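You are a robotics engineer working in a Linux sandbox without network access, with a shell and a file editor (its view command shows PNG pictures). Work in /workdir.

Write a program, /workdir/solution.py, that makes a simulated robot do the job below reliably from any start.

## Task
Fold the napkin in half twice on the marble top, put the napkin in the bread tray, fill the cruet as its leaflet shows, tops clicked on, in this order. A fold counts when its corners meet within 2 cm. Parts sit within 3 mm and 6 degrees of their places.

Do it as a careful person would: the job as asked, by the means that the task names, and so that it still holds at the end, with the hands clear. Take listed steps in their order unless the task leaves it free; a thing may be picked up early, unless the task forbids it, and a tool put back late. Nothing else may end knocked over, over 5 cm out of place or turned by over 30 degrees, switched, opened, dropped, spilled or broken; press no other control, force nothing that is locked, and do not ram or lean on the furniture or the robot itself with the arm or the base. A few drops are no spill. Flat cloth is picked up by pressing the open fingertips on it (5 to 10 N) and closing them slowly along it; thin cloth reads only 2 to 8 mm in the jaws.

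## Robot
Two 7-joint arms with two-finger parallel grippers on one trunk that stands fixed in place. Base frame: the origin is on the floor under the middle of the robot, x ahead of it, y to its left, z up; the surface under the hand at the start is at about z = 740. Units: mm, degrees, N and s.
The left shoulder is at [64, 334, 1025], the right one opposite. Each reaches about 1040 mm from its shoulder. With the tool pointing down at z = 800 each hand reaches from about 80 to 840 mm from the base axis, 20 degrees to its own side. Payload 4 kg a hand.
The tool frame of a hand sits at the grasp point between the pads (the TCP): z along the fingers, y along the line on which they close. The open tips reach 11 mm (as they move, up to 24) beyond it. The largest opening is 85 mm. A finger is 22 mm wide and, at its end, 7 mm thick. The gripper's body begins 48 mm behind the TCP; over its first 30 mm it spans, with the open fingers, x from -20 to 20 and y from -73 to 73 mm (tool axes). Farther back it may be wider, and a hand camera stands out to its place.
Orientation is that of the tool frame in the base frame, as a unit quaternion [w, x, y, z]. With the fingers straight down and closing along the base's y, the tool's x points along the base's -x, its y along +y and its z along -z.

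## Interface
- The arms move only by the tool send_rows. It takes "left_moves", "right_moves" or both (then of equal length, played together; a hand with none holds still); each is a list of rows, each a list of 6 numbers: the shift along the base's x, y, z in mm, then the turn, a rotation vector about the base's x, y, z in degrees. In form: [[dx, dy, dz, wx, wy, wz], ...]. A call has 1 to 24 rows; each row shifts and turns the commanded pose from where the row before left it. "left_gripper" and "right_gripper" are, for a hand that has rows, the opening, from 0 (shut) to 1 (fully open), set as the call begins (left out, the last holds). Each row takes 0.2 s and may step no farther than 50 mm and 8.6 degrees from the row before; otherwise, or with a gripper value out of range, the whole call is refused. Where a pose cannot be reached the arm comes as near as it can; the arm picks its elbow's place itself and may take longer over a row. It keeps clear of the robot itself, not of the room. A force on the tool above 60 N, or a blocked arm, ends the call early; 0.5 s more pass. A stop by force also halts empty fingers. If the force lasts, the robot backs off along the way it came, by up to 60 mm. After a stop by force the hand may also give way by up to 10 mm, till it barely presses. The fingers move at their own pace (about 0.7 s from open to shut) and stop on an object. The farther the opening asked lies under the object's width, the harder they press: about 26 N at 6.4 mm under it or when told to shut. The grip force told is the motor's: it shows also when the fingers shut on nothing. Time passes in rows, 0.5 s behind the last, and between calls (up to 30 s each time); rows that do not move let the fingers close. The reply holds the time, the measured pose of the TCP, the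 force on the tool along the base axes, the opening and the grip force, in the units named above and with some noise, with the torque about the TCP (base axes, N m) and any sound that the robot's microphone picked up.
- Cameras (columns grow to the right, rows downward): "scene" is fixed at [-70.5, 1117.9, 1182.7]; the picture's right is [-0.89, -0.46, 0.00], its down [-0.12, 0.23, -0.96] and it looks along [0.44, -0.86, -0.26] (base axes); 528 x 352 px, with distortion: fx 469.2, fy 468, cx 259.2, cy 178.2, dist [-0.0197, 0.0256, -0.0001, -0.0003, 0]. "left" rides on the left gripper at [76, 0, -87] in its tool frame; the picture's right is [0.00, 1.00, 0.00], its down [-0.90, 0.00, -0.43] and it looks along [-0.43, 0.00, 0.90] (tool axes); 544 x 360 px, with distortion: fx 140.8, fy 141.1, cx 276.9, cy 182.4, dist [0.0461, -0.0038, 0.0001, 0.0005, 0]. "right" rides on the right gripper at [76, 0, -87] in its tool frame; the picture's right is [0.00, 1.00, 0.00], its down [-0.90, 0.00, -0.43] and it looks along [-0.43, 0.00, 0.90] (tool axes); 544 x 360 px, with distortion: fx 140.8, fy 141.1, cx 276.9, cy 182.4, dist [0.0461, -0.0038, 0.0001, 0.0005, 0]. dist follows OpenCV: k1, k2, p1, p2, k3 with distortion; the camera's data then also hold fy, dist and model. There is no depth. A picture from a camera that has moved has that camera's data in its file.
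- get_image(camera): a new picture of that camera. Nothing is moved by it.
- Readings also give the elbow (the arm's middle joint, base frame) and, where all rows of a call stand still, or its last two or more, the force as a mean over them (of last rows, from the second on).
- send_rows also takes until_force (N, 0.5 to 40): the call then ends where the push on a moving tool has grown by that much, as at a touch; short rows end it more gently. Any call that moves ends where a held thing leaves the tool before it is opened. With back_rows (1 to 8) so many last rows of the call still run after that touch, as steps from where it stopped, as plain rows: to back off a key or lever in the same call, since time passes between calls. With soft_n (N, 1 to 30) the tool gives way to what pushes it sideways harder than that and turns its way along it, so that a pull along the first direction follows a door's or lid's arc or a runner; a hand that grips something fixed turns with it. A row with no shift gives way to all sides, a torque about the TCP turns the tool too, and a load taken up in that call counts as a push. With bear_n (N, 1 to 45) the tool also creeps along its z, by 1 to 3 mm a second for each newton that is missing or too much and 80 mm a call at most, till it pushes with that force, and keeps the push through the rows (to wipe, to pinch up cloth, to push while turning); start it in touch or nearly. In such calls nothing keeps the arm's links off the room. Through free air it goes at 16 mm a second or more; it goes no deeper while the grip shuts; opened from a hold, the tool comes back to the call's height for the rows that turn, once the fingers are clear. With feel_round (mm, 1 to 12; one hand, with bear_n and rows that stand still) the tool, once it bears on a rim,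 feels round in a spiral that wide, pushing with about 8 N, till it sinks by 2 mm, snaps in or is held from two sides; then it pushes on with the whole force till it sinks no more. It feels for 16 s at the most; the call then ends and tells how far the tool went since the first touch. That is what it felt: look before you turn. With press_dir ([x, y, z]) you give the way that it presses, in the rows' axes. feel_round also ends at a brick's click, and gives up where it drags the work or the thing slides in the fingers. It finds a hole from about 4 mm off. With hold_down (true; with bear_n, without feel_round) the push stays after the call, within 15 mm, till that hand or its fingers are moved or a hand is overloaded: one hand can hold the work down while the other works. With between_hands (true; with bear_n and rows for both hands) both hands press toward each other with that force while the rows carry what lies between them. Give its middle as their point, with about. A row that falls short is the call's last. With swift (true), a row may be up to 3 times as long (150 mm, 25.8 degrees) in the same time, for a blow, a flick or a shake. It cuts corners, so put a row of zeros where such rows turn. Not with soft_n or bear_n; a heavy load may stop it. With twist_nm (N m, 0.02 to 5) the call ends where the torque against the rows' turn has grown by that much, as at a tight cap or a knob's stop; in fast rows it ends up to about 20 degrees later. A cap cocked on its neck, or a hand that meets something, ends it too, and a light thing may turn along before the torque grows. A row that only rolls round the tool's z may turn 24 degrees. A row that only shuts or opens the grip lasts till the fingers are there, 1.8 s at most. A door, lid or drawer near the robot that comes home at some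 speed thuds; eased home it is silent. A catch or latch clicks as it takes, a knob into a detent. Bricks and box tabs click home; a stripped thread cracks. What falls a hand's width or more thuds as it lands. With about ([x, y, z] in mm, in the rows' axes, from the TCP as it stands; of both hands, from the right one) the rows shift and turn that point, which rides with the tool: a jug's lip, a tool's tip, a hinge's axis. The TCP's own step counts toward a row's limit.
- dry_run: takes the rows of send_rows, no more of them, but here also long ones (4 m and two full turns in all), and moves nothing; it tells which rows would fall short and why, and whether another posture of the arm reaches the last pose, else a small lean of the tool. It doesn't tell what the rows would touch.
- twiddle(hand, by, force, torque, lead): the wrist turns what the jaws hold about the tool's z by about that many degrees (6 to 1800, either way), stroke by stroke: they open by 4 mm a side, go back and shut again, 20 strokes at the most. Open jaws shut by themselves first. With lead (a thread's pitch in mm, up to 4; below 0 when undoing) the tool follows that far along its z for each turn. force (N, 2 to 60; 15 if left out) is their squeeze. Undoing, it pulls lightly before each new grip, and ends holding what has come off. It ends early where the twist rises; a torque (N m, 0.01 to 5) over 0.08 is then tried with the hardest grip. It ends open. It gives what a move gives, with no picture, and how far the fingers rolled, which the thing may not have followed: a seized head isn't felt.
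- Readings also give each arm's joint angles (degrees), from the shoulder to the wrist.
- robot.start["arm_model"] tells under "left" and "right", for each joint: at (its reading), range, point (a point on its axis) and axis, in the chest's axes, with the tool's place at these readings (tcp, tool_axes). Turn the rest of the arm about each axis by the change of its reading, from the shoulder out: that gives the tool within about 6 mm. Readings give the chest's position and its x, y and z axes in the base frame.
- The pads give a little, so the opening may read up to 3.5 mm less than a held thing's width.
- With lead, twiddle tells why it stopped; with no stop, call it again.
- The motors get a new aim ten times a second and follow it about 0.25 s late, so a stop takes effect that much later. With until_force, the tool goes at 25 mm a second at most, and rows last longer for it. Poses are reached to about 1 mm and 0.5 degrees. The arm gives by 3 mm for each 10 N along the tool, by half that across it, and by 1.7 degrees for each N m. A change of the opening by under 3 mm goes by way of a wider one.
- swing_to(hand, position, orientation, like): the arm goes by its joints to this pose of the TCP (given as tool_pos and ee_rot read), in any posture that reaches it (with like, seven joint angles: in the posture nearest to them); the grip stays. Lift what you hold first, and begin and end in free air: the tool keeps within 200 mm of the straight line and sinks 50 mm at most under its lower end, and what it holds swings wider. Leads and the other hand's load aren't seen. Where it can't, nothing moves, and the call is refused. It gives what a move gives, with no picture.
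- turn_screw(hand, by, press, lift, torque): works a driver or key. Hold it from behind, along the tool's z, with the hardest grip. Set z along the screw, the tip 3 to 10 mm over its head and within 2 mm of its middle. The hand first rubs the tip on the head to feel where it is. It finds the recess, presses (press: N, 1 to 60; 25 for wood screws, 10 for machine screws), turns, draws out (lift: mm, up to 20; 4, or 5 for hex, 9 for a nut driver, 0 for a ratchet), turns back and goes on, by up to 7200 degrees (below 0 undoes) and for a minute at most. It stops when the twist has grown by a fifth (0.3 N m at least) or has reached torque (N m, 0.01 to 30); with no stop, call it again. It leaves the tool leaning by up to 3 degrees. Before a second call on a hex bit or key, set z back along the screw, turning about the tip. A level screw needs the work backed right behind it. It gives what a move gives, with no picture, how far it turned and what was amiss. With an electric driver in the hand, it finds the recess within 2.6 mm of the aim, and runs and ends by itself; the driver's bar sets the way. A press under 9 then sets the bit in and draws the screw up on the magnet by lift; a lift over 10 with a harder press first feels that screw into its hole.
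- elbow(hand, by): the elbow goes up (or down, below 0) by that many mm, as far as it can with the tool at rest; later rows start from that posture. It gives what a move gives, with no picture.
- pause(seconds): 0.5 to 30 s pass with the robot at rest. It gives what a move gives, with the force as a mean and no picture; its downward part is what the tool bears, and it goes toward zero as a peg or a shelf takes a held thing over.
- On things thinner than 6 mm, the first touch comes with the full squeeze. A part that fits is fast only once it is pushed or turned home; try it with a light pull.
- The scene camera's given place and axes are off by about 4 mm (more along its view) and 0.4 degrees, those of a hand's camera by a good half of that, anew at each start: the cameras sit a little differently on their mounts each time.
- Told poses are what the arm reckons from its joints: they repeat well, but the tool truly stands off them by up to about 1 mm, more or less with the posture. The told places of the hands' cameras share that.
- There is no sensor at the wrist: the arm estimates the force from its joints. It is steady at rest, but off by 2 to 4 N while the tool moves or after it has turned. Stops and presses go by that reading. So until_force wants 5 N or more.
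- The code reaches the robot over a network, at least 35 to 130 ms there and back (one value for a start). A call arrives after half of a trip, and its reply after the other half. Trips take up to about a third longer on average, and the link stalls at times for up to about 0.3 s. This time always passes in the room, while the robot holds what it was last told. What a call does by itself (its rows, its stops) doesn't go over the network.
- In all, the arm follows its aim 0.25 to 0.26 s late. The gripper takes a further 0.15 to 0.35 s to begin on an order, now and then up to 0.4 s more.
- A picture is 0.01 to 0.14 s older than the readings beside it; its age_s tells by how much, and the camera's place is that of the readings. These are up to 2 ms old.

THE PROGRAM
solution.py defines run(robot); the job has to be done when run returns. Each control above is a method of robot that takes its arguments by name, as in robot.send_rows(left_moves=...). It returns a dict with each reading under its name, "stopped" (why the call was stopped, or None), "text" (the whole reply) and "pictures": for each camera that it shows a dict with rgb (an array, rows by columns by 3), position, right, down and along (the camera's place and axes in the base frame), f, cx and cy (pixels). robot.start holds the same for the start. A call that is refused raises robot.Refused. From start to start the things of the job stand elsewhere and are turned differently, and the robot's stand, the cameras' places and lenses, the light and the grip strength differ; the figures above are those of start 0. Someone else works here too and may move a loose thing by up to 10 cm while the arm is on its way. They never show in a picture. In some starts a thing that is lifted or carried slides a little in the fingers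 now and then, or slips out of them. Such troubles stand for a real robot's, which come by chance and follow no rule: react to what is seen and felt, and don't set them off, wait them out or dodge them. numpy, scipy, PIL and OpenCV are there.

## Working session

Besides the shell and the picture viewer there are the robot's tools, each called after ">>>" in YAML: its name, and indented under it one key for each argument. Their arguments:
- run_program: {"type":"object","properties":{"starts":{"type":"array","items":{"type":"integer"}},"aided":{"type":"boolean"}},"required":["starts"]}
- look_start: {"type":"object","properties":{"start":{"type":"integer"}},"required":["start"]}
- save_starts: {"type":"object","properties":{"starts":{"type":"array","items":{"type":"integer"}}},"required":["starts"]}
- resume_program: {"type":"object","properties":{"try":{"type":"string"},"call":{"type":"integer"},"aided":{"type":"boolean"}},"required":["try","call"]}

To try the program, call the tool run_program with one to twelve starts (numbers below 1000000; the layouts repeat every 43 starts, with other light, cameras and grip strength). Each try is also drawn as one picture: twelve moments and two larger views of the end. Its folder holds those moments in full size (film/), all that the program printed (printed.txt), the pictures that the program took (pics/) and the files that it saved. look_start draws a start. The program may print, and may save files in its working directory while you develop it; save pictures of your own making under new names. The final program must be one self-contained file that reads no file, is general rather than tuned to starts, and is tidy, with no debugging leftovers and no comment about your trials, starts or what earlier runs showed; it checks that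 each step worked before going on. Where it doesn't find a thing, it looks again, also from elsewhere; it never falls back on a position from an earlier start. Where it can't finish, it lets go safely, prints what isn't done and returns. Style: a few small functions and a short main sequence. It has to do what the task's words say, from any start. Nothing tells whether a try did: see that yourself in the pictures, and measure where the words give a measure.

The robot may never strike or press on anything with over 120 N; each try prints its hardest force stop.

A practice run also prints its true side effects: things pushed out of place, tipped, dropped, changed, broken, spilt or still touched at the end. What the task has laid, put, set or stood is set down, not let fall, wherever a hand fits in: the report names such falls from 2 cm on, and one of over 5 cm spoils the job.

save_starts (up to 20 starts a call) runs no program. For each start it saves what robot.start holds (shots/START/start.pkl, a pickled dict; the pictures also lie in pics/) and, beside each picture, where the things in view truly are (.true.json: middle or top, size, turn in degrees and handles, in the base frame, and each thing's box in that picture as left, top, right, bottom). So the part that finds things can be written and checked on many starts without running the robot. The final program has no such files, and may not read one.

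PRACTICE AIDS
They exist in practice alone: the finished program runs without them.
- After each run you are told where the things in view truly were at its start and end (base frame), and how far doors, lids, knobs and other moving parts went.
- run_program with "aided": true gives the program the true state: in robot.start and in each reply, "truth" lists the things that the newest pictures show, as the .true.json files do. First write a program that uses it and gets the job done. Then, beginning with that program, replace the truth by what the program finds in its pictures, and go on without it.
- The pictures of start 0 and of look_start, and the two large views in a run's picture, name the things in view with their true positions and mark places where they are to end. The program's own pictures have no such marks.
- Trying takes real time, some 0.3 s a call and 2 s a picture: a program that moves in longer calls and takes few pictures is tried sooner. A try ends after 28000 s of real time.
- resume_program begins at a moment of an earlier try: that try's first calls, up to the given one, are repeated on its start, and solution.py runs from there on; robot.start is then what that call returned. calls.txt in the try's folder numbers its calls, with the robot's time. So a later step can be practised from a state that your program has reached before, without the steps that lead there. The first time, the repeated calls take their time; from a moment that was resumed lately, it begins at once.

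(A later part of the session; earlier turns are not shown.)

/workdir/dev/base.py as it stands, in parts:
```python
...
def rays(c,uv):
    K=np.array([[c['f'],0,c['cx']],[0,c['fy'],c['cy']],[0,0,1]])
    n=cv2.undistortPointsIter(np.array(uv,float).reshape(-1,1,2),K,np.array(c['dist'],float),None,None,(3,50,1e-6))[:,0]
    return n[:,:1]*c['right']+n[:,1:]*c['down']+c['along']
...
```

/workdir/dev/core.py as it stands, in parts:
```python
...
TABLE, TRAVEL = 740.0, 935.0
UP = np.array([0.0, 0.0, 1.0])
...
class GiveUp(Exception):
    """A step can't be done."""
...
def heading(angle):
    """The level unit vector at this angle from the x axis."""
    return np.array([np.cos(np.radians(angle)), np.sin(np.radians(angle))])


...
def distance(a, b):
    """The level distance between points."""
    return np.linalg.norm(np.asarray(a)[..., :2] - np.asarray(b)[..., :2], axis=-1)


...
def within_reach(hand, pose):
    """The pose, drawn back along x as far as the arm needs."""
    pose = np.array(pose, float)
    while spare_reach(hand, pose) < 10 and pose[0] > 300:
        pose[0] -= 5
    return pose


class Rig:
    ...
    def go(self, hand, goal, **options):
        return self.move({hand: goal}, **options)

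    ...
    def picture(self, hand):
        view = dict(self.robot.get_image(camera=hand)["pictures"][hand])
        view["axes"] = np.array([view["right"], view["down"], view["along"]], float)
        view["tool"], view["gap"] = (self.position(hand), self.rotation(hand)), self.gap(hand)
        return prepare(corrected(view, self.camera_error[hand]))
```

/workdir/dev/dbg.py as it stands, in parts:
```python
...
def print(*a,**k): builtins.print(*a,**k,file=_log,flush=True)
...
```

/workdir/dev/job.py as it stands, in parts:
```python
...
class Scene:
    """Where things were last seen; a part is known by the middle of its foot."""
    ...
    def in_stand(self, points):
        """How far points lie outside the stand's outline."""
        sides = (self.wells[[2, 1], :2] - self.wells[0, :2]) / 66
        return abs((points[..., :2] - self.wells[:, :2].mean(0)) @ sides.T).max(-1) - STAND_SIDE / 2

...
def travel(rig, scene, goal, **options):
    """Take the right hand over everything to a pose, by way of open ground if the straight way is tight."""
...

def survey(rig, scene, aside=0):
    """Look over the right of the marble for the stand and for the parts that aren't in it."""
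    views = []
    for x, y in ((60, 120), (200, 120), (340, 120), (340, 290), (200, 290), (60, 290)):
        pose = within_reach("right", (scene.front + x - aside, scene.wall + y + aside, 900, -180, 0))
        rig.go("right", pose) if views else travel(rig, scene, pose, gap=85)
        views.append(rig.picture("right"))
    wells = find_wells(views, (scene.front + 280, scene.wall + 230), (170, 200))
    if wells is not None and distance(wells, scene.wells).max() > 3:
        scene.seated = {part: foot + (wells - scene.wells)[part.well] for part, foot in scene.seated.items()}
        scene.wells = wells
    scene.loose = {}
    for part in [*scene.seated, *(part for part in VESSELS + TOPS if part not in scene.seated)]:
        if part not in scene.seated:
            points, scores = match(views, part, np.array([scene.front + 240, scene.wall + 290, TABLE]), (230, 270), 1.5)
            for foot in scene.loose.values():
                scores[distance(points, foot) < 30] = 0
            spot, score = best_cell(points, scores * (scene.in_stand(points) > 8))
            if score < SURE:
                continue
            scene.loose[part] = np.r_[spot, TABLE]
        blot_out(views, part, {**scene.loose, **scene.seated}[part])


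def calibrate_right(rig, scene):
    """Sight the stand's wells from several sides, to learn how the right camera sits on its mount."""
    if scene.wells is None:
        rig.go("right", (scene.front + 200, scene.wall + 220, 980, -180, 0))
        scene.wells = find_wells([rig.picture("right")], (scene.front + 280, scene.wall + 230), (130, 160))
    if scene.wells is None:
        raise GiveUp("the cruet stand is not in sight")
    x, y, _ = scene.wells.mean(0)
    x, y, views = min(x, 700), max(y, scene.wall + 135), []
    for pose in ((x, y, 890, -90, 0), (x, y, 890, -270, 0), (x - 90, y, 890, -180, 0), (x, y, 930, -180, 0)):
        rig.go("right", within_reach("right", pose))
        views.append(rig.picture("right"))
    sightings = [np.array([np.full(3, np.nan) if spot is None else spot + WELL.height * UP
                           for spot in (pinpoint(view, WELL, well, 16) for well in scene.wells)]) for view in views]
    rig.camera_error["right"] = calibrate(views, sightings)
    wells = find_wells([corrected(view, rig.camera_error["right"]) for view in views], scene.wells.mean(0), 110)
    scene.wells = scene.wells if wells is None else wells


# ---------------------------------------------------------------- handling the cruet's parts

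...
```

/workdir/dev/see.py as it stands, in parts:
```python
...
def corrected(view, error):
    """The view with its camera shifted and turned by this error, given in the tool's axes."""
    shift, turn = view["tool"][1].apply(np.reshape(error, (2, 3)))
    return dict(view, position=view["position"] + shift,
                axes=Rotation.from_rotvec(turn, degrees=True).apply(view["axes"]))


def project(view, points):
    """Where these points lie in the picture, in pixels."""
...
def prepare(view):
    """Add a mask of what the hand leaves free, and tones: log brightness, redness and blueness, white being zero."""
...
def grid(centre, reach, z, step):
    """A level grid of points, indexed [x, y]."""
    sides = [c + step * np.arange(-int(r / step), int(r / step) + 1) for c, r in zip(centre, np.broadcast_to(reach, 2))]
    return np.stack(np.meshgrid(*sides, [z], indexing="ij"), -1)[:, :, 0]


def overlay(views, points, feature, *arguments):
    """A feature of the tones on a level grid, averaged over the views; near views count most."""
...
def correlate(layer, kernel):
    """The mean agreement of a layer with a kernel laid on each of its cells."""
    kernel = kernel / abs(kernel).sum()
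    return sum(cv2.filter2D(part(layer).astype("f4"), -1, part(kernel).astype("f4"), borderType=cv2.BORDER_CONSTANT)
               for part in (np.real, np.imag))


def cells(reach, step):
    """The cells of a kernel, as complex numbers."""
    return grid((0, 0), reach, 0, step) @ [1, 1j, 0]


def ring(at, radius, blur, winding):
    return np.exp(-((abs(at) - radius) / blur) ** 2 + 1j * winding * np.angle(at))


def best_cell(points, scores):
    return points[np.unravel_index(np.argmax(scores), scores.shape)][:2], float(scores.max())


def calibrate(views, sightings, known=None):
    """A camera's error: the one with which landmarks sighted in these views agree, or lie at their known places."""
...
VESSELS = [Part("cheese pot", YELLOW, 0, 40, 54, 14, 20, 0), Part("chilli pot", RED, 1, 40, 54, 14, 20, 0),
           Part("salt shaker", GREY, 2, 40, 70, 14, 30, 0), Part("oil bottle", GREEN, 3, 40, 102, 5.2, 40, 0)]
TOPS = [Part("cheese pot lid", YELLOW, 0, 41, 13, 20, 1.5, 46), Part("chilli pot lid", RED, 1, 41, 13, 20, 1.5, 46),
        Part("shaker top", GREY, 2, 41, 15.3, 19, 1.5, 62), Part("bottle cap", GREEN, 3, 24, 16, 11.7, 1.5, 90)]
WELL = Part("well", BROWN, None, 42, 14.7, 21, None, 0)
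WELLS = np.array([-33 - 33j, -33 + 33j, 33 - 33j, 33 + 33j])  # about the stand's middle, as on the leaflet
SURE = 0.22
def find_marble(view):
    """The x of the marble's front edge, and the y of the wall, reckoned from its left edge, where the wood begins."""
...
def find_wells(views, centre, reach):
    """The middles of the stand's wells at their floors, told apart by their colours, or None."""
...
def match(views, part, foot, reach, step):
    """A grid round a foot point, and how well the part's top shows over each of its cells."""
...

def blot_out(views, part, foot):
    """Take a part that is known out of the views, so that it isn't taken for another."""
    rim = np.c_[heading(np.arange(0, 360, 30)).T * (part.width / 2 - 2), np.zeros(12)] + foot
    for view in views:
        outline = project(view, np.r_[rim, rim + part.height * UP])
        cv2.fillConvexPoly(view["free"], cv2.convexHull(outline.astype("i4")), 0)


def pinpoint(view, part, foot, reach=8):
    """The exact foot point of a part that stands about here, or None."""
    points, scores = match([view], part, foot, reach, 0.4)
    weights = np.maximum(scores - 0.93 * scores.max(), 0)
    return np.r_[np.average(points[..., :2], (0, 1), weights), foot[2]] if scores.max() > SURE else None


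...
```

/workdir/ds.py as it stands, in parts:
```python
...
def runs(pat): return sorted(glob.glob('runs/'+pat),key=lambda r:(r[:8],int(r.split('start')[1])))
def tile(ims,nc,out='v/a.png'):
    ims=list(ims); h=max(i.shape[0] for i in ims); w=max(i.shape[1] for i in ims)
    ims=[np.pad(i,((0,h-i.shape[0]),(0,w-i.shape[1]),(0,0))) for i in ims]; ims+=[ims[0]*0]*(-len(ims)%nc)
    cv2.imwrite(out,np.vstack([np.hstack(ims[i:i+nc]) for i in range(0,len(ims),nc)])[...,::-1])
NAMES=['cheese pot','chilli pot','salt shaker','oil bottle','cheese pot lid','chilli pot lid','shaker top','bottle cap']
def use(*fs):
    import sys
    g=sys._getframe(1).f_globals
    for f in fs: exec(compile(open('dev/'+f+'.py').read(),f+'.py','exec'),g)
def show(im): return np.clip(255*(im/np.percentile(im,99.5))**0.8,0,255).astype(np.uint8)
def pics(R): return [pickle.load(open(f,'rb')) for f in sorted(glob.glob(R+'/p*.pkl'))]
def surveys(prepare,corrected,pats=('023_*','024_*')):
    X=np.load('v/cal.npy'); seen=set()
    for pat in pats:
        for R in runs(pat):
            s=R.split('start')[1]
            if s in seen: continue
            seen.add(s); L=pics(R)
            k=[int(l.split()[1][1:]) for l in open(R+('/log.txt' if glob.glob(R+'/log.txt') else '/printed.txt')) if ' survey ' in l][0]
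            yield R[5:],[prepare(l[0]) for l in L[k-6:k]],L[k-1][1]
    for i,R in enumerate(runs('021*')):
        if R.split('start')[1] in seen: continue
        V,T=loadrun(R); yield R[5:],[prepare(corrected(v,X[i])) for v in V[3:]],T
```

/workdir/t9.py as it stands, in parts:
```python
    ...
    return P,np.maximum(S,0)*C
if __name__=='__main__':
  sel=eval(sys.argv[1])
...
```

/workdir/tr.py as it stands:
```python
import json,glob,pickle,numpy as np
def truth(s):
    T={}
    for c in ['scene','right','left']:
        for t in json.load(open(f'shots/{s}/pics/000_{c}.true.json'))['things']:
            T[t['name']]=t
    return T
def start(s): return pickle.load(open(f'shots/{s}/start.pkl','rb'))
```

View /workdir/v/a.png

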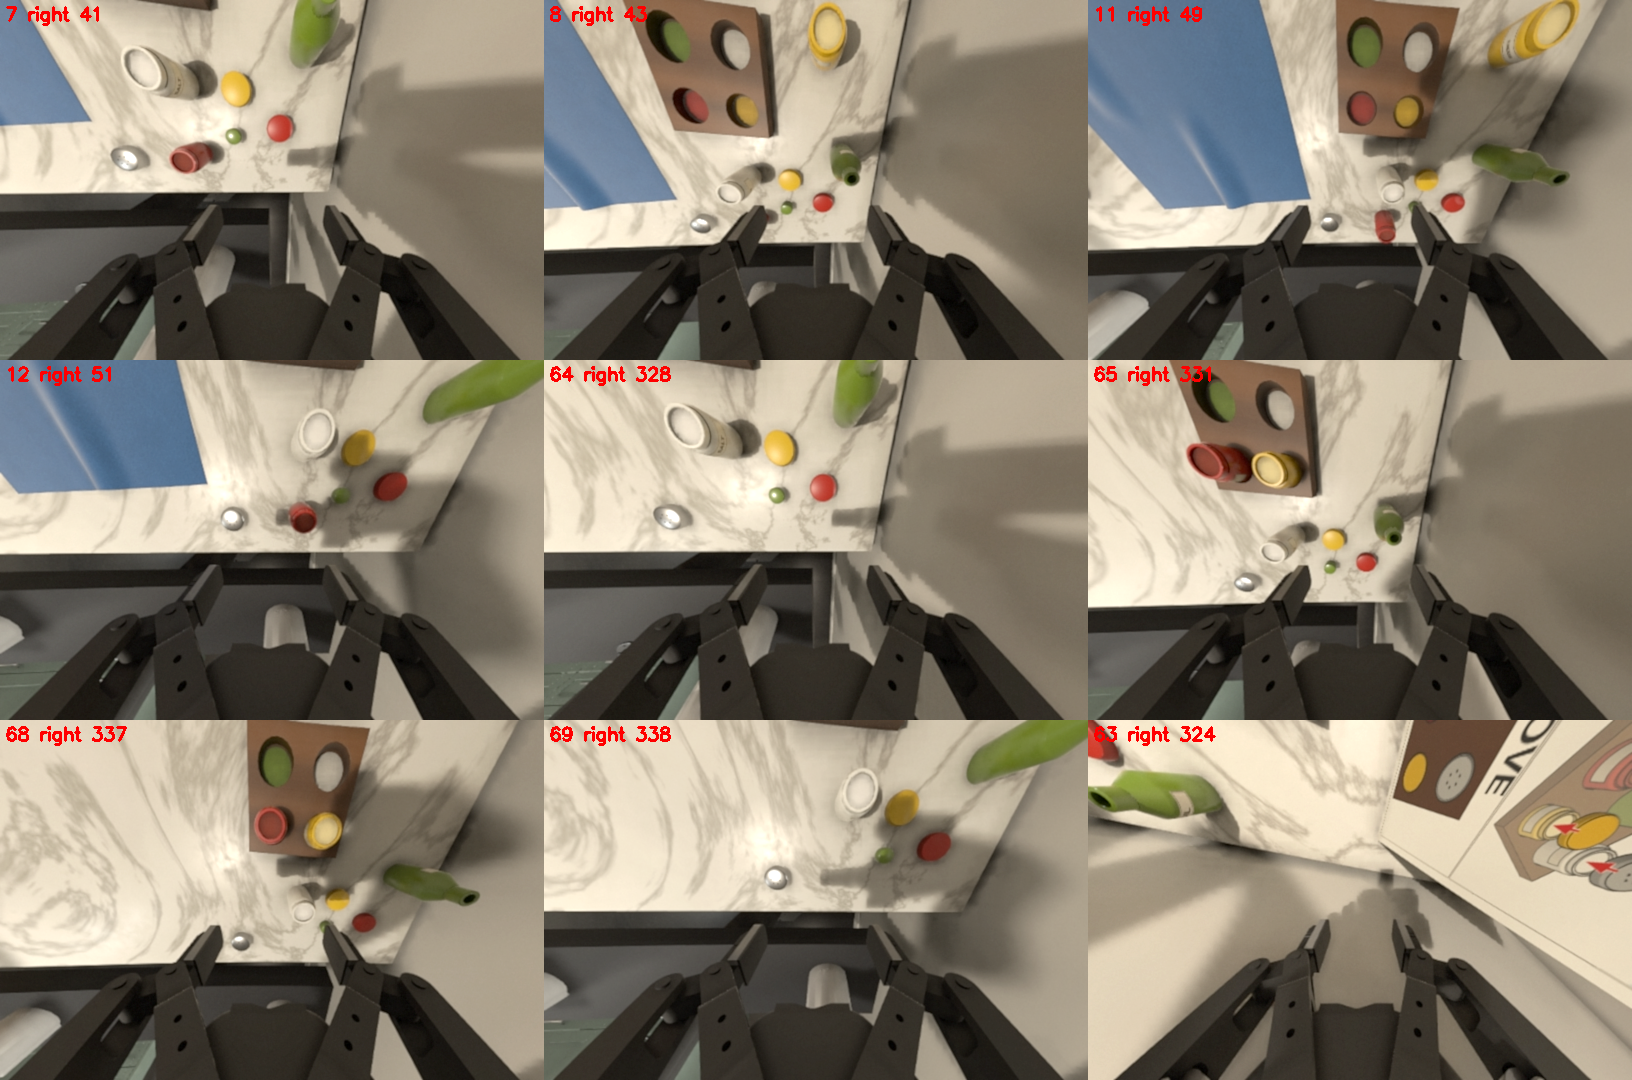

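```bash
cd /workdir && cat > t1.py <<'EOF'
from ds import *
use('see','job')
L=pics('runs/034_start7')
for ks in (range(7,13),range(64,70)):
    V=[prepare(L[k-1][0]) for k in ks]; T=L[ks[-1]-1][1]; c=np.array(T['salt shaker']['centre']); foot=np.r_[c[:2],740]
    part=VESSELS[2]
    for vs in [V]+[[v] for v in V]:
        step=1.5; P=grid(foot,36,810,step); at,blur=cells(28,step),0.8+step/2
        e=correlate(overlay(vs,P,edges,step),ring(at,14,blur,2)); b=correlate(overlay(vs,P,brightening,step),ring(at,14,blur,1)-.6*ring(at,17.4,blur,1))
        col=correlate(overlay(vs,P,likeness,None),1.0*(abs(at)<14)); n=len(P)//2; w=np.s_[n-3:n+4,n-3:n+4]
        tone=np.array([overlay(vs,P,lambda t:t[...,i])[w].mean() for i in range(3)])
        print('e %.2f b %.2f col %.2f'%(e[w].max(),b[w].max(),col[w].mean()),np.round(tone*100))
    print()
EOF
python3 t1.py; awk '$1>250 && $1<274' runs/034_start19/trace.txt | sed 's/send_ //' | cut -c1-200; head -3 runs/034_start19/log.txt; python3 - <<'EOF'
from tr import *; from ds import *
for s in range(43):
    T=truth(s); 
    try: f=T['marble top']['top'][0]-350; w=T['marble top']['top'][1]-485
    except KeyError: f=w=np.nan
    P=np.array([T[n]['centre'] for n in NAMES if n in T]); 
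    print(s,len(P),int(f) if f==f else '',int(w) if w==w else '','minshoulder %d'%distance(P,(64,-334)).min(),'maxx %d'%(P[:,0].max()-f),'corner',[(n.split()[0]+n[-3:],int(T[n]['centre'][0]-f),int(T[n]['centre'][1]-w)) for n in NAMES if n in T and T[n]['centre'][0]-f<130 and T[n]['centre'][1]-w<130])
EOF
```

```text
e 0.45 b 0.13 col 1.00 [29. -1.  3.]
e 0.56 b 0.51 col 1.00 [24. -1.  3.]
e 0.53 b 0.49 col 1.00 [32. -1.  3.]
e 0.06 b 0.01 col 0.04 [0. 0. 0.]
e 0.25 b 0.09 col 0.40 [ 6. -0.  1.]
e 0.50 b 0.31 col 1.00 [37. -1.  3.]
e 0.44 b 0.45 col 1.00 [24. -0.  2.]

e 0.44 b 0.09 col 1.00 [12. -1.  3.]
e 0.58 b 0.57 col 1.00 [18. -1.  3.]
e 0.53 b 0.50 col 1.00 [17. -1.  3.]
e 0.04 b 0.02 col 0.02 [0. 0. 0.]
e 0.13 b 0.09 col 0.47 [-4. -0.  1.]
e 0.42 b 0.40 col 1.00 [ 8. -1.  2.]
e 0.46 b 0.52 col 1.00 [10. -0.  2.]

255.7 r 1 {'right_gripper': 0.6588235294117647} [ 449.2 -207.9  935.1] [-180.    0.] F [-1.1  1.2 -0.6] E [ 186 -239 1416] J [ 37  21  27 104 -11  57  -5] g 56.5 
257.8 r 7 {'right_gripper': 0.6588235294117647} [ 480.  -402.8  935. ] [-138.  -15.] F [ 0.4  3.1 -0.7] E [ 271 -289 1386] J [12 30 23 91  0 70 50] g 56.5 
259.4 r 4 {} [ 454.5 -425.6  859.5] [-138.  -15.] F [1.4 1.4 1.1] E [ 297 -292 1371] J [ 10  34  23 101  -1  56  53] g 56.5 
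261.2 r 6 {'until_force': 12} [ 454.7 -425.7  829.8] [-138.  -15.] F [ 1.3  0.2 -0.2] E [ 315 -293 1357] J [  9  37  22 102  -2  51  53] g 56.5 
262.3 r 1 {} [ 455.  -426.8  830.2] [-138.  -15.] F [-0.5 -0.1 -0.3] E [ 314 -294 1358] J [  9  37  22 102  -2  51  53] g 56.5 
264.9 r 10 {'until_force': 12} [ 455.3 -426.   783.9] [-138.  -15.] F [-0.1 -0.5  0.6] E [ 342 -294 1333] J [  8  42  21 104  -3  45  53] g 56.5 
266.7 r 4 {'right_gripper': 0.0} [ 455.2 -426.3  784.1] [-138.  -15.] F [-0.2 -0.1  0.7] E [ 343 -293 1333] J [  8  42  21 104  -3  45  53] g 39.6 
268.1 r 4 {} [ 454.9 -425.9  859.9] [-138.  -15.] F [ 1.6 -0.3 -2.4] E [ 297 -293 1370] J [ 10  34  23 101  -1  56  53] g 39.6 
270.0 r 4 {} [ 453.7 -413.3  871.5] [-138.  -15.] F [ 0.6  0.7 -3.5] E [ 298 -304 1370] J [ 7 34 21 97 -3 62 54] g 39.6 stopped in row 4 (right hand): the arm was blocked (hand on something outside); 
271.6 r 3 {'right_gripper': 0.6588235294117647} [ 453.  -414.1  871. ] [-139.9  -14.5] F [ 2.9  0.  -3.4] E [ 286 -294 1376] J [ 10  32  22 101  -1  57  51] g 56.9 
272.4 r 1 {} [ 453.  -414.1  871. ] [-139.9  -14.5] F [ 3.  -0.3 -3.2] E [ 286 -294 1376] J [ 10  32  22 101  -1  57  51] g 56.9 
273.6 r 3 {} [ 479.7 -392.5  949.6] [-139.9  -14.5] F [-1.9 -0.5  8.5] E [ 253 -295 1397] J [11 27 22 92 -2 69 49] g 56.9 
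 38 p06 cal [1.98, 0.09, -2.32, 0.02, -0.17, 0.26] nan 0
 51 p12 survey ['0.5', '1.5', '1.1', '1.8', '1.1', '1.6', '1.6', '1.8'] stand 2.0
 64 p14 overview right sides [292.  282.3 293.4 295.1] turn 2.0
0 8 343 -550 minshoulder 345 maxx 303 corner [('shakertop', 82, 71)]
1 8 393 -500 minshoulder 399 maxx 421 corner [('chillipot', 54, 53)]
2 8 393 -600 minshoulder 410 maxx 420 corner [('oiltle', 94, 107)]
3 8 243 -550 minshoulder 263 maxx 264 corner [('chillilid', 119, 63)]
4 8 293 -500 minshoulder 370 maxx 395 corner []
5 8 243 -550 minshoulder 252 maxx 368 corner [('cheeselid', 55, 120), ('chillilid', 89, 39)]
6 8 243 -500 minshoulder 259 maxx 300 corner []
7 8 243 -600 minshoulder 259 maxx 350 corner [('chillilid', 120, 113)]
8 8 393 -550 minshoulder 376 maxx 364 corner [('chillipot', 65, 46)]
9 8 343 -550 minshoulder 378 maxx 278 corner [('cheesepot', 97, 76)]
10 8 243 -600 minshoulder 272 maxx 315 corner [('chillilid', 53, 55)]
11 8 293 -500 minshoulder 289 maxx 397 corner [('chillilid', 75, 52)]
12 8 293 -500 minshoulder 329 maxx 346 corner []
13 8 293 -500 minshoulder 301 maxx 355 corner [('oiltle', 70, 73)]
14 8 392 -500 minshoulder 397 maxx 292 corner []
15 8 392 -500 minshoulder 391 maxx 231 corner [('chillipot', 58, 101)]
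16 8 293 -500 minshoulder 298 maxx 439 corner []
17 8 243 -550 minshoulder 258 maxx 360 corner []
18 8 243 -550 minshoulder 244 maxx 412 corner [('chillilid', 58, 119), ('bottlecap', 129, 106)]
19 8 393 -500 minshoulder 401 maxx 408 corner [('cheesepot', 62, 74)]
20 8 393 -500 minshoulder 373 maxx 407 corner [('chillipot', 42, 123), ('shakertop', 119, 61)]
21 8 193 -500 minshoulder 273 maxx 385 corner []
22 8 393 -500 minshoulder 447 maxx 312 corner []
23 8 393 -500 minshoulder 401 maxx 376 corner [('chillipot', 73, 69)]
24 8 243 -500 minshoulder 258 maxx 329 corner [('chillipot', 75, 118)]
25 8 243 -500 minshoulder 248 maxx 323 corner [('cheeselid', 118, 72), ('bottlecap', 45, 58)]
26 8 193 -550 minshoulder 173 maxx 374 corner [('chillipot', 44, 115)]
27 8 293 -500 minshoulder 304 maxx 417 corner [('cheesepot', 81, 48), ('oiltle', 72, 119)]
28 8 293 -550 minshoulder 322 maxx 396 corner [('chillipot', 71, 76)]
29 8 293 -500 minshoulder 287 maxx 324 corner [('bottlecap', 116, 74)]
30 8 293 -500 minshoulder 302 maxx 364 corner []
31 8 343 -550 minshoulder 368 maxx 402 corner [('bottlecap', 123, 77)]
32 8 243 -500 minshoulder 236 maxx 349 corner [('shakertop', 54, 126)]
33 8 243 -500 minshoulder 283 maxx 250 corner [('chillilid', 104, 85)]
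34 8 343 -550 minshoulder 342 maxx 349 corner []
35 8 393 -500 minshoulder 387 maxx 286 corner [('saltker', 70, 96)]
36 8 343 -500 minshoulder 358 maxx 334 corner [('chillilid', 76, 113)]
37 8 393 -500 minshoulder 390 maxx 352 corner [('cheesepot', 105, 66)]
38 8 343 -550 minshoulder 363 maxx 348 corner [('cheeselid', 43, 44)]
39 8 293 -550 minshoulder 295 maxx 376 corner []
40 8 393 -500 minshoulder 389 maxx 385 corner [('cheeselid', 53, 79)]
41 8 243 -600 minshoulder 245 maxx 411 corner []
42 8 293 -500 minshoulder 279 maxx 350 corner []
```

```bash
cd /workdir && cat > t1.py <<'EOF'
from ds import *
use('see','job')
L=pics('runs/034_start7'); ims=[]
for ks in (range(7,13),):
    V=[prepare(L[k-1][0]) for k in ks]; T=L[ks[-1]-1][1]
    for part in VESSELS[:3]:
      c=np.array(T[part.name]['centre']); foot=np.r_[c[:2],740]
      for v in V:
        P,S=match([v],part,foot,8,.5); s,sc=best_cell(P,S); print(part.name,s-c[:2],'%.2f'%sc,v['position']-foot)
        if part.well==2:
            G=grid(foot,36,810,.3); im=show(cv2.remap(v['rgb'],project(v,G).astype('f4'),None,cv2.INTER_CUBIC)).copy(); cv2.circle(im,(120,120),int(14/.3),(255,0,0)); ims.append(im)
tile(ims,6)
EOF
python3 t1.py; head -1 runs/034_start7/log.txt; head -2 runs/02[457]_start7/log.txt | grep cal
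```

```text
cheese pot [-8. -8.] 0.00 [-209.4    8.8  249. ]
cheese pot [3. 1.] 0.61 [-69.2   9.  249. ]
cheese pot [1. 2.] 0.28 [ 72.    9.4 248.1]
cheese pot [ 1. -4.] 0.66 [ 72.3 178.2 249. ]
cheese pot [ 3.5 -3.5] 0.48 [-67.7 179.2 249.4]
cheese pot [-8. -8.] 0.00 [-208.1  179.1  249.3]
chilli pot [-0.5  3. ] 0.68 [  60.6 -129.2  249. ]
chilli pot [-6.5 -8. ] 0.00 [ 200.8 -129.   249. ]
chilli pot [-8. -8.] 0.00 [ 342.  -128.6  248.1]
chilli pot [-8. -8.] 0.00 [342.3  40.2 249. ]
chilli pot [-3. -1.] 0.46 [202.3  41.2 249.4]
chilli pot [0. 0.] 0.50 [ 61.9  41.1 249.3]
salt shaker [1.  2.5] 0.62 [ -36.4 -128.2  249. ]
salt shaker [-1.  4.] 0.52 [ 103.8 -128.   249. ]
salt shaker [ 8. -7.] 0.03 [ 245.  -127.6  248.1]
salt shaker [8. 4.] 0.12 [245.3  41.2 249. ]
salt shaker [-1.5  0.5] 0.37 [105.3  42.2 249.4]
salt shaker [2.  0.5] 0.58 [-35.1  42.1 249.3]
 37 p06 cal [0.89, 2.95, -2.77, -0.23, -0.19, -0.03] nan 0
 38 p06 cal [0.2, 1.56, 1.82, -0.56, -0.39, -0.36] nan 0
 37 p06 cal [-0.86, 3.6, 3.55, -0.13, -0.26, 0.19] nan 0
```

View /workdir/v/a.png

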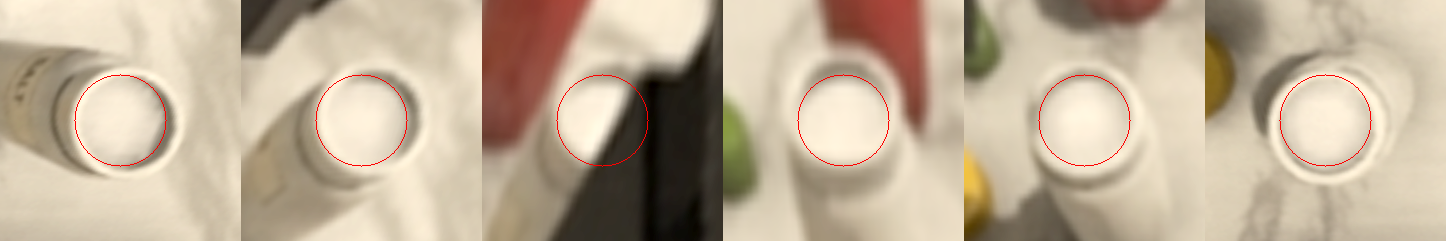

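```bash
cd /workdir && cat > t2.py <<'EOF'
from ds import *
import re,sys
use('see','job')
np.set_printoptions(precision=2)
for R in runs('034_*')+runs('025_*'):
    L=pics(R); T=L[11][1]
    V=[prepare(l[0]) for l in L[6:12]]
    parts=[p for p in VESSELS+TOPS if p.name in T]
    known=np.array([T[p.name]['centre'][:2] for p in parts])
    S=[]
    for v in V:
        row=[]
        for p,k in zip(parts,known):
            P,sc=match([v],p,np.r_[k,740],8,.6); s,b=best_cell(P,sc)
            row.append(np.r_[s,740+p.height] if b>.35 else [np.nan]*3)
        S.append(np.array(row))
    e=calibrate(V,S,known); e2=calibrate(V,S)
    d=np.array(S)[...,:2]; 
    print(R[5:],open(R+'/log.txt').readline().split('cal')[1].strip()[:48],'| true resid',e,'| self',e2,'rms %.1f'%np.sqrt(np.nanmean((d-np.nanmean(d,0))**2)))
EOF
python3 t2.py 2>&1 | grep -v -i warn
```

```text
034_start7 [0.89, 2.95, -2.77, -0.23, -0.19, -0.03] nan 0 | true resid [-0.01  1.65  4.18  0.19 -0.3   0.14] | self [-0.35 -0.01  3.97  0.38 -0.41  0.17] rms 1.5
034_start8 [-3.12, 0.17, -1.98, -0.09, -0.37, -0.31] nan 0 | true resid [ 0.04  0.37 -0.45 -0.06 -0.01  0.06] | self [-0.79  0.31 -0.28  0.   -0.12  0.02] rms 0.5
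034_start9 [1.39, 0.42, -2.06, 0.13, 0.07, -0.26] nan 0 | true resid [1.57 0.8  0.44 0.06 0.15 0.19] | self [0.39 0.24 0.69 0.03 0.   0.15] rms 0.6
034_start10 [3.32, 1.31, 1.58, 0.01, -0.58, 0.02] nan 0 | true resid [-1.18  1.23 -1.21  0.03  0.45  0.01] | self [-0.44 -0.26 -1.29  0.01  0.49 -0.06] rms 0.7
034_start11 [-0.74, 1.22, 6.13, -0.17, -0.48, 0.39] nan 0 | true resid [ 0.17  0.4  -1.93 -0.06  0.21 -0.05] | self [ 0.72 -0.17 -1.81 -0.01  0.22 -0.08] rms 0.6
034_start15 [-3.44, 0.21, 1.26, -0.01, -0.29, -0.21] nan 0 | true resid [ 0.14 -0.85 -0.36 -0.1  -0.14  0.18] | self [ 0.45  0.13  0.12 -0.15 -0.22  0.18] rms 0.5
034_start19 [1.98, 0.09, -2.32, 0.02, -0.17, 0.26] nan 0 | true resid [ 1.36 -1.19 -1.16 -0.08  0.06  0.05] | self [ 0.35 -0.02 -0.82 -0.07 -0.05  0.1 ] rms 0.6
034_start26 [-1.94, -1.68, 5.16, -0.18, -0.3, -0.2] nan 0 | true resid [-0.41  0.81 -2.3   0.03  0.15  0.07] | self [-0.16  0.06 -2.23  0.04  0.17  0.12] rms 0.8
Traceback (most recent call last):
  File "/workdir/t2.py", line 19, in <module>
    print(R[5:],open(R+'/log.txt').readline().split('cal')[1].strip()[:48],'| true resid',e,'| self',e2,'rms %.1f'%np.sqrt(np.nanmean((d-np.nanmean(d,0))**2)))
                ~~~~~~~~~~~~~~~~~~~~~~~~~~~~~~~~~~~~~~~~~~^^^
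IndexError: list index out of range
```

```bash
cd /workdir && cat > t3.py <<'EOF'
from ds import *
import re,sys
use('see','job')
ims=[]
for R in ['runs/034_start7','runs/034_start26']:
    L=pics(R); T=L[11][1]
    cal=np.array(eval(open(R+'/log.txt').readline().split('cal')[1].split('nan')[0]))
    res={'7':[-0.01,1.65,4.18,0.19,-0.3,0.14],'26':[-0.41,0.81,-2.3,0.03,0.15,0.07]}[R.split('start')[1]]
    V=[prepare(corrected(l[0],cal+res)) for l in L[2:6]]
    st=T['cruet stand']; W=WELLS*complex(*heading(st['yaw']))+complex(*st['centre'][:2])
    for v in V:
        print(v['position']-st['centre'],[ (lambda s: None if s is None else s[:2]-[w.real,w.imag])(pinpoint(v,WELL,np.r_[w.real,w.imag,746],16)) for w in W])
        G=grid(st['centre'],80,760.7,.4); im=show(cv2.remap(v['rgb'],project(v,G).astype('f4'),None,cv2.INTER_CUBIC)).copy()
        for w in W: cv2.circle(im,(int((w.imag-G[0,0,1])/.4),int((w.real-G[0,0,0])/.4)),int(21/.4),(255,0,0))
        ims.append(im)
tile(ims,4)
EOF
python3 t3.py
```

```text
[  1.2  78.9 223.8] [array([2.3, 0.2]), array([ 2.2, -0.3]), array([ 1.9, -0.1]), array([ 1.9, -0.6])]
[ -7.  -75.2 223.4] [array([ 0.5, -0.1]), array([ 0.6, -0.5]), array([ 0.3, -0.2]), array([ 0.1, -0.7])]
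[-17.   -1.6 223.8] [array([-0.2, -1. ]), array([-0.6, -1.7]), array([ 0.3, -1. ]), array([-0.6, -1.3])]
[ 74.   -1.6 263.6] [array([ 1.3, -0.7]), array([ 1.2, -1. ]), array([ 1.5, -0.7]), array([ 1.1, -0.9])]
[ -0.8  78.  223.4] [array([0.9, 0.3]), array([1.1, 0.1]), array([ 0.8, -0.2]), array([1.4, 0. ])]
[  1.6 -68.8 223.3] [array([-0.3,  1. ]), array([-0.3,  1. ]), array([-0.3,  1.3]), array([-0. ,  1.3])]
[-16.1   5.5 224.1] [array([0.4, 0.1]), array([ 0.5, -0.1]), array([ 0.6, -0.4]), array([ 0.9, -0.2])]
[ 74.4   5.5 263.2] [array([0.2, 0.3]), array([0.2, 0.2]), array([0.1, 0. ]), array([0. , 0.4])]
```

View /workdir/v/a.png

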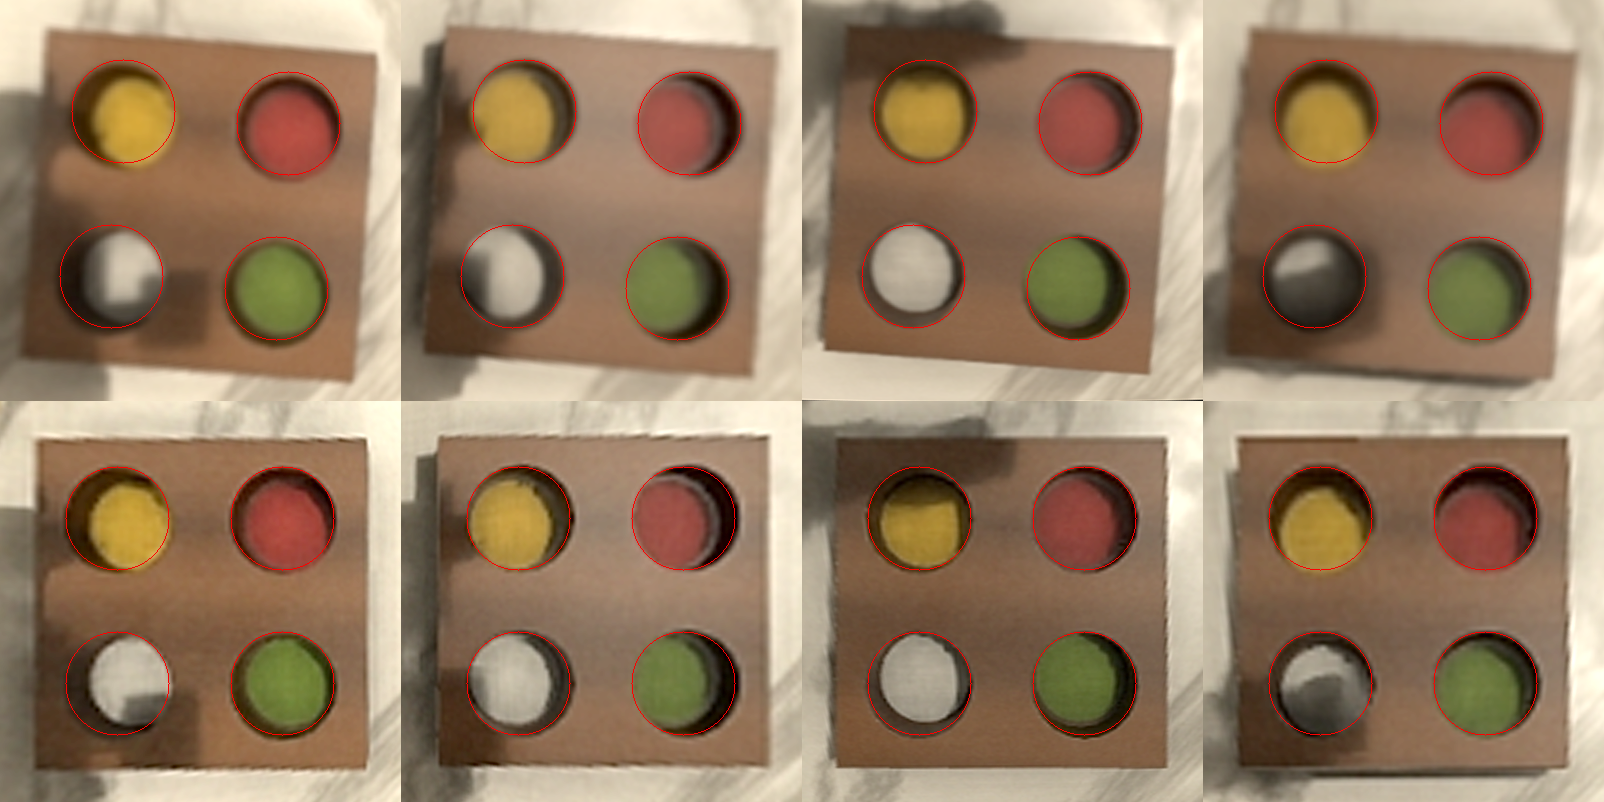

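```bash
cd /workdir && python3 - <<'EOF'
s=open('dev/job.py').read()
i=s.index('def survey('); j=s.index('# ---------------------------------------------------------------- handling')
s=s[:i]+'''def look_round(rig, scene, aside=0):
    """Views of the right of the marble, where the cruet's parts are."""
    views = []
    for x, y in ((60, 120), (200, 120), (340, 120), (340, 290), (200, 290), (60, 290)):
        pose = within_reach("right", (scene.front + x - aside, scene.wall + y + aside, 900, -180, 0))
        rig.go("right", pose) if views else travel(rig, scene, pose, gap=85)
        views.append(rig.picture("right"))
    return views


def take_stock(scene, views):
    """Find the stand, and the parts that aren't in it."""
    wells = find_wells(views, (scene.front + 280, scene.wall + 230), (170, 200))
    if wells is not None and (not scene.seated or distance(wells, scene.wells).max() > 3):
        scene.seated = {part: foot + (wells - scene.wells)[part.well] for part, foot in scene.seated.items()}
        scene.wells = wells
    scene.loose = {}
    for part in [*scene.seated, *(part for part in VESSELS + TOPS if part not in scene.seated)]:
        if part not in scene.seated:
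            points, scores = match(views, part, np.array([scene.front + 230, scene.wall + 295, TABLE]), (220, 275), 1.5)
            for foot in scene.loose.values():
                scores[distance(points, foot) < 30] = 0
            spot, score = best_cell(points, scores * (scene.in_stand(points) > 8))
            if score < SURE:
                continue
            scene.loose[part] = np.r_[spot, TABLE]
        views = [blot_out(view, part, {**scene.loose, **scene.seated}[part]) for view in views]


def survey(rig, scene, aside=0):
    take_stock(scene, look_round(rig, scene, aside))


def sightings(view, landmarks):
    """Where the rings on these parts seem to be; not a number for those that aren't seen."""
    feet = [pinpoint(view, part, foot, 16) for part, foot in landmarks]
    return np.array([np.full(3, np.nan) if foot is None else foot + part.height * UP
                     for foot, (part, _) in zip(feet, landmarks)])


def calibrate_right(rig, scene):
    """Sight the wells and then the parts from several sides, to learn how the right camera sits on its mount."""
    if scene.wells is None:
        rig.go("right", (scene.front + 200, scene.wall + 220, 980, -180, 0))
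        scene.wells = find_wells([rig.picture("right")], (scene.front + 280, scene.wall + 230), (130, 160))
    if scene.wells is None:
        raise GiveUp("the cruet stand is not in sight")
    x, y, _ = scene.wells.mean(0)
    x, y, views = min(x, 700), max(y, scene.wall + 135), []
    for pose in ((x, y, 890, -90, 0), (x, y, 890, -270, 0), (x - 90, y, 890, -180, 0), (x, y, 930, -180, 0)):
        rig.go("right", within_reach("right", pose))
        views.append(rig.picture("right"))
    views += look_round(rig, scene)
    for _ in range(2):
        landmarks = [*((WELL, well) for well in scene.wells), *scene.loose.items()]
        rig.camera_error["right"] = calibrate(views, [sightings(view, landmarks) for view in views])
        take_stock(scene, [corrected(view, rig.camera_error["right"]) for view in views[4:]])


'''+s[j:]
s=s.replace('''    calibrate_right(rig, scene)
    survey(rig, scene)
''','''    calibrate_right(rig, scene)
''')
open('dev/job.py','w').write(s)
s=open('dev/see.py').read()
i=s.index('def blot_out('); j=s.index('def pinpoint')
s=s[:i]+'''def blot_out(view, part, foot):
    """The view without a part that is known, so that it isn't taken for another."""
    rim = np.c_[heading(np.arange(0, 360, 30)).T * (part.width / 2 - 2), np.zeros(12)] + foot
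    outline = project(view, np.r_[rim, rim + part.height * UP])
    return dict(view, free=cv2.fillConvexPoly(view["free"].copy(), cv2.convexHull(outline.astype("i4")), 0))


'''+s[j:]
open('dev/see.py','w').write(s)
EOF
cat > t4.py <<'EOF'
from ds import *
import re,sys,time
from multiprocessing import Pool
use('see','job')
cv2.setNumThreads(1)
def load(R):
    L=pics(R); log=open(R+('/log.txt' if glob.glob(R+'/log.txt') else '/printed.txt')).read()
    cal=np.array(eval(log.split(' cal ')[1].split('nan')[0]))
    k=int(re.search(r'p(\d+) survey',log).group(1))
    V=[prepare(l[0]) for l in L[k-10:k-6]]+[prepare(corrected(l[0],-cal)) for l in L[k-6:k]]
    return L,V,L[k-1][1],cal
def one(R):
    try: L,V,T,cal=load(R)
    except Exception as e: return R+' '+repr(e)
    sc=Scene.__new__(Scene); sc.front,sc.wall=find_marble(prepare(L[0][0])); sc.loose,sc.seated={},{}
    sc.wells=find_wells([prepare(L[1][0])],(sc.front+320,sc.wall+200),(120,130))
    out=R[5:]; t=time.time()
    parts=[p for p in VESSELS+TOPS if p.name in T]; known=np.array([T[p.name]['centre'][:2] for p in parts])
    S=[sightings(v,[(p,np.r_[k,740]) for p,k in zip(parts,known)]) for v in V]
    def rms(e):
        d=[]
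        for v,P in zip(V,S):
            tr=corrected(v,e); rays=(P-v['position'])@v['axes'].T@tr['axes']
            q=tr['position'][:2]+rays[:,:2]*(P[:,2:]-tr['position'][2])/rays[:,2:]
            d+=list(distance(q,known)[distance(P,v['position'])<130])
        return '%.1f'%np.nanmedian(d)
    out+=' old '+rms(cal)
    for i in range(2):
        lm=[*((WELL,w) for w in sc.wells),*sc.loose.items()]
        e=calibrate(V,[sightings(v,lm) for v in V]); W=[corrected(v,e) for v in V[4:]]
        take_stock(sc,W); out+=' new '+rms(e)
    out+=' best '+rms(calibrate(V,S,known))
    out+=' | '+' '.join(('%.1f'%distance(sc.loose[p],k)+'/%2d'%(100*match(W,p,np.r_[k,740],4,1.5)[1].max())) if p in sc.loose else 'MISS' for p,k in zip(parts,known))+' st %.1f'%distance(sc.wells.mean(0),T['cruet stand']['centre'])
    return out
if __name__=='__main__':
    for o in Pool(4).imap(one,[r for p in sys.argv[1:] for r in runs(p)]): print(o,flush=True)
EOF
nproc; time python3 t4.py '034_*' '025_*' '024_*' 2>&1 | grep -v -i warn
```

```text
2
034_start7 old 1.8 new 1.1 new 0.9 best 0.7 | 1.8/40 1.0/51 0.7/36 1.1/89 1.5/60 1.1/71 1.4/53 1.0/53 st 2.5
034_start8 old 0.8 new 1.0 new 0.8 best 0.7 | 1.1/46 0.7/52 0.7/49 1.1/87 0.5/70 0.0/69 0.5/39 0.5/58 st 0.7
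034_start9 old 2.3 new 2.5 new 2.4 best 1.1 | 1.6/32 2.9/51 2.1/45 1.6/83 2.1/65 2.1/75 2.7/48 3.0/57 st 2.2
034_start10 old 1.4 new 1.4 new 1.4 best 0.8 | 1.1/45 1.8/54 1.0/45 2.5/86 3.0/64 2.1/66 2.0/48 1.1/65 st 1.6
034_start11 old 1.2 new 1.0 new 1.0 best 0.6 | 1.0/40 0.7/61 1.1/47 0.0/83 2.1/69 2.2/67 0.7/51 1.1/56 st 1.5
034_start15 old 0.7 new 0.8 new 0.8 best 0.6 | 0.5/44 1.0/47 2.1/53 1.1/84 1.4/59 0.7/65 0.7/47 2.1/59 st 1.0
034_start19 old 1.9 new 1.9 new 1.8 best 0.9 | 1.8/39 1.1/61 2.1/50 1.1/82 2.5/65 1.8/69 1.8/51 2.2/57 st 0.0
034_start26 old 1.1 new 0.8 new 0.8 best 0.6 | 1.0/43 1.1/53 0.7/44 1.1/53 2.2/72 0.7/77 1.8/48 2.2/60 st 1.0
025_start2 old 1.6 new 1.5 new 1.6 best 0.8 | 0.7/44 2.1/63 1.4/43 0.5/82 1.6/62 1.6/66 1.6/36 2.2/54 st 1.5
025_start5 old 1.3 new 1.1 new 1.0 best 0.7 | 1.1/49 1.6/49 1.1/46 1.1/76 2.1/64 1.6/66 1.1/44 1.1/64 st 1.1
025_start7 old 1.5 new 1.0 new 0.8 best 0.7 | 1.0/41 1.0/50 0.7/38 1.1/91 1.5/61 1.1/72 1.4/53 1.0/50 st 0.7
025_start8 old 0.9 new 0.8 new 0.7 best 0.7 | 1.1/45 0.7/52 0.7/45 1.1/87 0.5/72 2.1/70 0.5/37 1.0/58 st 0.7
025_start9 old 2.1 new 2.1 new 2.3 best 1.0 | 1.8/33 1.8/52 2.2/44 1.6/84 2.1/66 2.1/74 2.5/47 3.0/56 st 2.2
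025_start10 old 1.4 new 1.0 new 0.9 best 0.7 | 1.1/47 1.0/56 1.0/43 1.4/84 1.6/64 0.7/69 0.5/45 0.7/66 st 1.6
025_start11 old 1.2 new 1.1 new 1.0 best 0.7 | 1.8/41 0.7/61 1.1/45 0.0/81 2.1/70 2.2/66 0.7/52 1.1/55 st 1.5
025_start12 old 1.6 new 1.7 new 1.5 best 0.9 | 1.5/40 1.1/62 0.7/38 1.0/89 1.6/60 1.0/65 0.7/42 1.6/41 st 1.0
025_start15 old 0.9 new 1.0 new 0.8 best 0.6 | 0.5/44 1.0/48 2.1/51 1.1/83 1.4/58 0.7/63 0.7/48 2.1/58 st 1.0
025_start19 old 2.0 new 2.0 new 1.9 best 1.0 | 1.8/43 1.1/60 2.1/49 1.1/83 2.5/66 1.8/70 1.8/49 2.2/58 st 0.0
025_start21 old 1.1 new 1.2 new 1.0 best 0.5 | 0.7/48 1.5/56 1.8/56 1.1/82 2.1/70 0.7/71 2.1/58 0.7/64 st 1.0
025_start25 old 1.3 new 1.3 new 1.3 best 0.8 | 0.5/42 1.8/56 0.5/42 1.5/87 2.0/70 2.5/77 1.0/44 1.8/48 st 2.1
024_start0 old 1.3 new 0.9 new 0.8 best 0.9 | 1.1/42 1.1/63 0.0/46 0.7/73 0.7/68 MISS 1.6/32 0.5/56 st 2.1
024_start1 old 0.9 new 0.6 new 0.7 best 0.7 | 2.1/52 0.7/53 1.0/43 0.5/79 0.5/64 1.0/73 0.5/49 1.0/60 st 1.1
024_start2 old 1.7 new 1.5 new 1.4 best 0.9 | 0.7/45 2.1/65 1.1/41 0.5/86 1.6/62 1.6/65 1.8/36 2.2/51 st 1.5
024_start3 old 1.0 new 0.6 new 0.7 best 0.6 | 1.1/42 1.1/61 0.5/52 0.5/89 1.1/63 1.8/71 1.0/47 0.5/58 st 0.7
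024_start6 old 1.0 new 1.1 new 1.1 best 0.7 | 0.5/42 0.5/55 0.5/48 1.0/77 1.1/64 1.1/69 0.7/52 1.0/55 st 0.7
024_start7 old 1.2 new 1.3 new 1.2 best 0.9 | 1.8/43 1.0/50 0.7/38 1.1/90 0.0/59 1.1/69 1.4/52 1.0/53 st 2.5
024_start9 old 2.4 new 2.5 new 2.4 best 0.9 | 1.8/33 2.9/51 2.2/47 1.6/84 2.1/64 2.1/75 2.5/49 3.0/56 st 2.2
024_start12 old 1.9 new 1.9 new 1.7 best 1.0 | 3.0/44 1.1/51 1.1/41 1.8/84 3.0/57 1.0/70 1.1/37 3.0/42 st 1.0
024_start13 old 0.9 new 0.7 new 0.6 best 0.5 | 0.5/43 0.0/58 1.0/53 0.5/85 1.0/69 0.5/73 1.6/50 1.5/57 st 1.1
024_start14 old 1.0 new 0.8 new 0.9 best 0.7 | 0.5/43 0.7/54 1.0/50 0.5/87 2.2/59 1.0/68 1.1/48 0.5/53 st 0.5
024_start17 old 1.4 new 1.3 new 1.4 best 0.9 | 1.1/44 1.0/57 1.0/39 1.0/82 1.8/66 2.2/70 0.5/46 1.5/48 st 0.5
024_start38 old 0.7 new 0.7 new 0.8 best 0.6 | 1.1/46 0.5/61 0.5/45 1.8/81 2.7/61 1.1/72 0.5/51 0.7/51 st 1.1
real	4m14.202s
user	7m49.363s
sys	0m33.465s
```

```bash
cd /workdir && cat > t5.py <<'EOF'
from t4 import *
L,V,T,cal=load('runs/024_start0')
print({n:T[n]['centre'] for n in NAMES}, find_marble(prepare(L[0][0])))
print([l for l in open(glob.glob('runs/024_start0/*.txt')[0]) if 'survey' in l][:2], glob.glob('runs/024_start0/*.txt'))
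tile([show(v['rgb']) for v in V[4:]],3)
EOF
python3 t5.py; grep -h survey runs/024_start0/*.txt | head -3
```

```text
{'cheese pot': [542.0, -436.0, 767.0], 'chilli pot': [608.0, -483.0, 767.0], 'salt shaker': [450.0, -374.0, 775.0], 'oil bottle': [556.0, -334.0, 791.0], 'cheese pot lid': [646.0, -220.0, 747.0], 'chilli pot lid': [424.0, -122.0, 747.0], 'shaker top': [425.0, -479.0, 749.0], 'bottle cap': [405.0, -277.0, 748.0]} (np.float64(347.5), np.float64(-552.0))
[" 44 p12 survey ['1.6', '0.7', '0.7', '1.6', '0.7', 'chilli pot lid', '0.7', '0.7']\n"] ['runs/024_start0/log.txt', 'runs/024_start0/calls.txt', 'runs/024_start0/printed.txt']
 44 p12 survey ['1.6', '0.7', '0.7', '1.6', '0.7', 'chilli pot lid', '0.7', '0.7']
```

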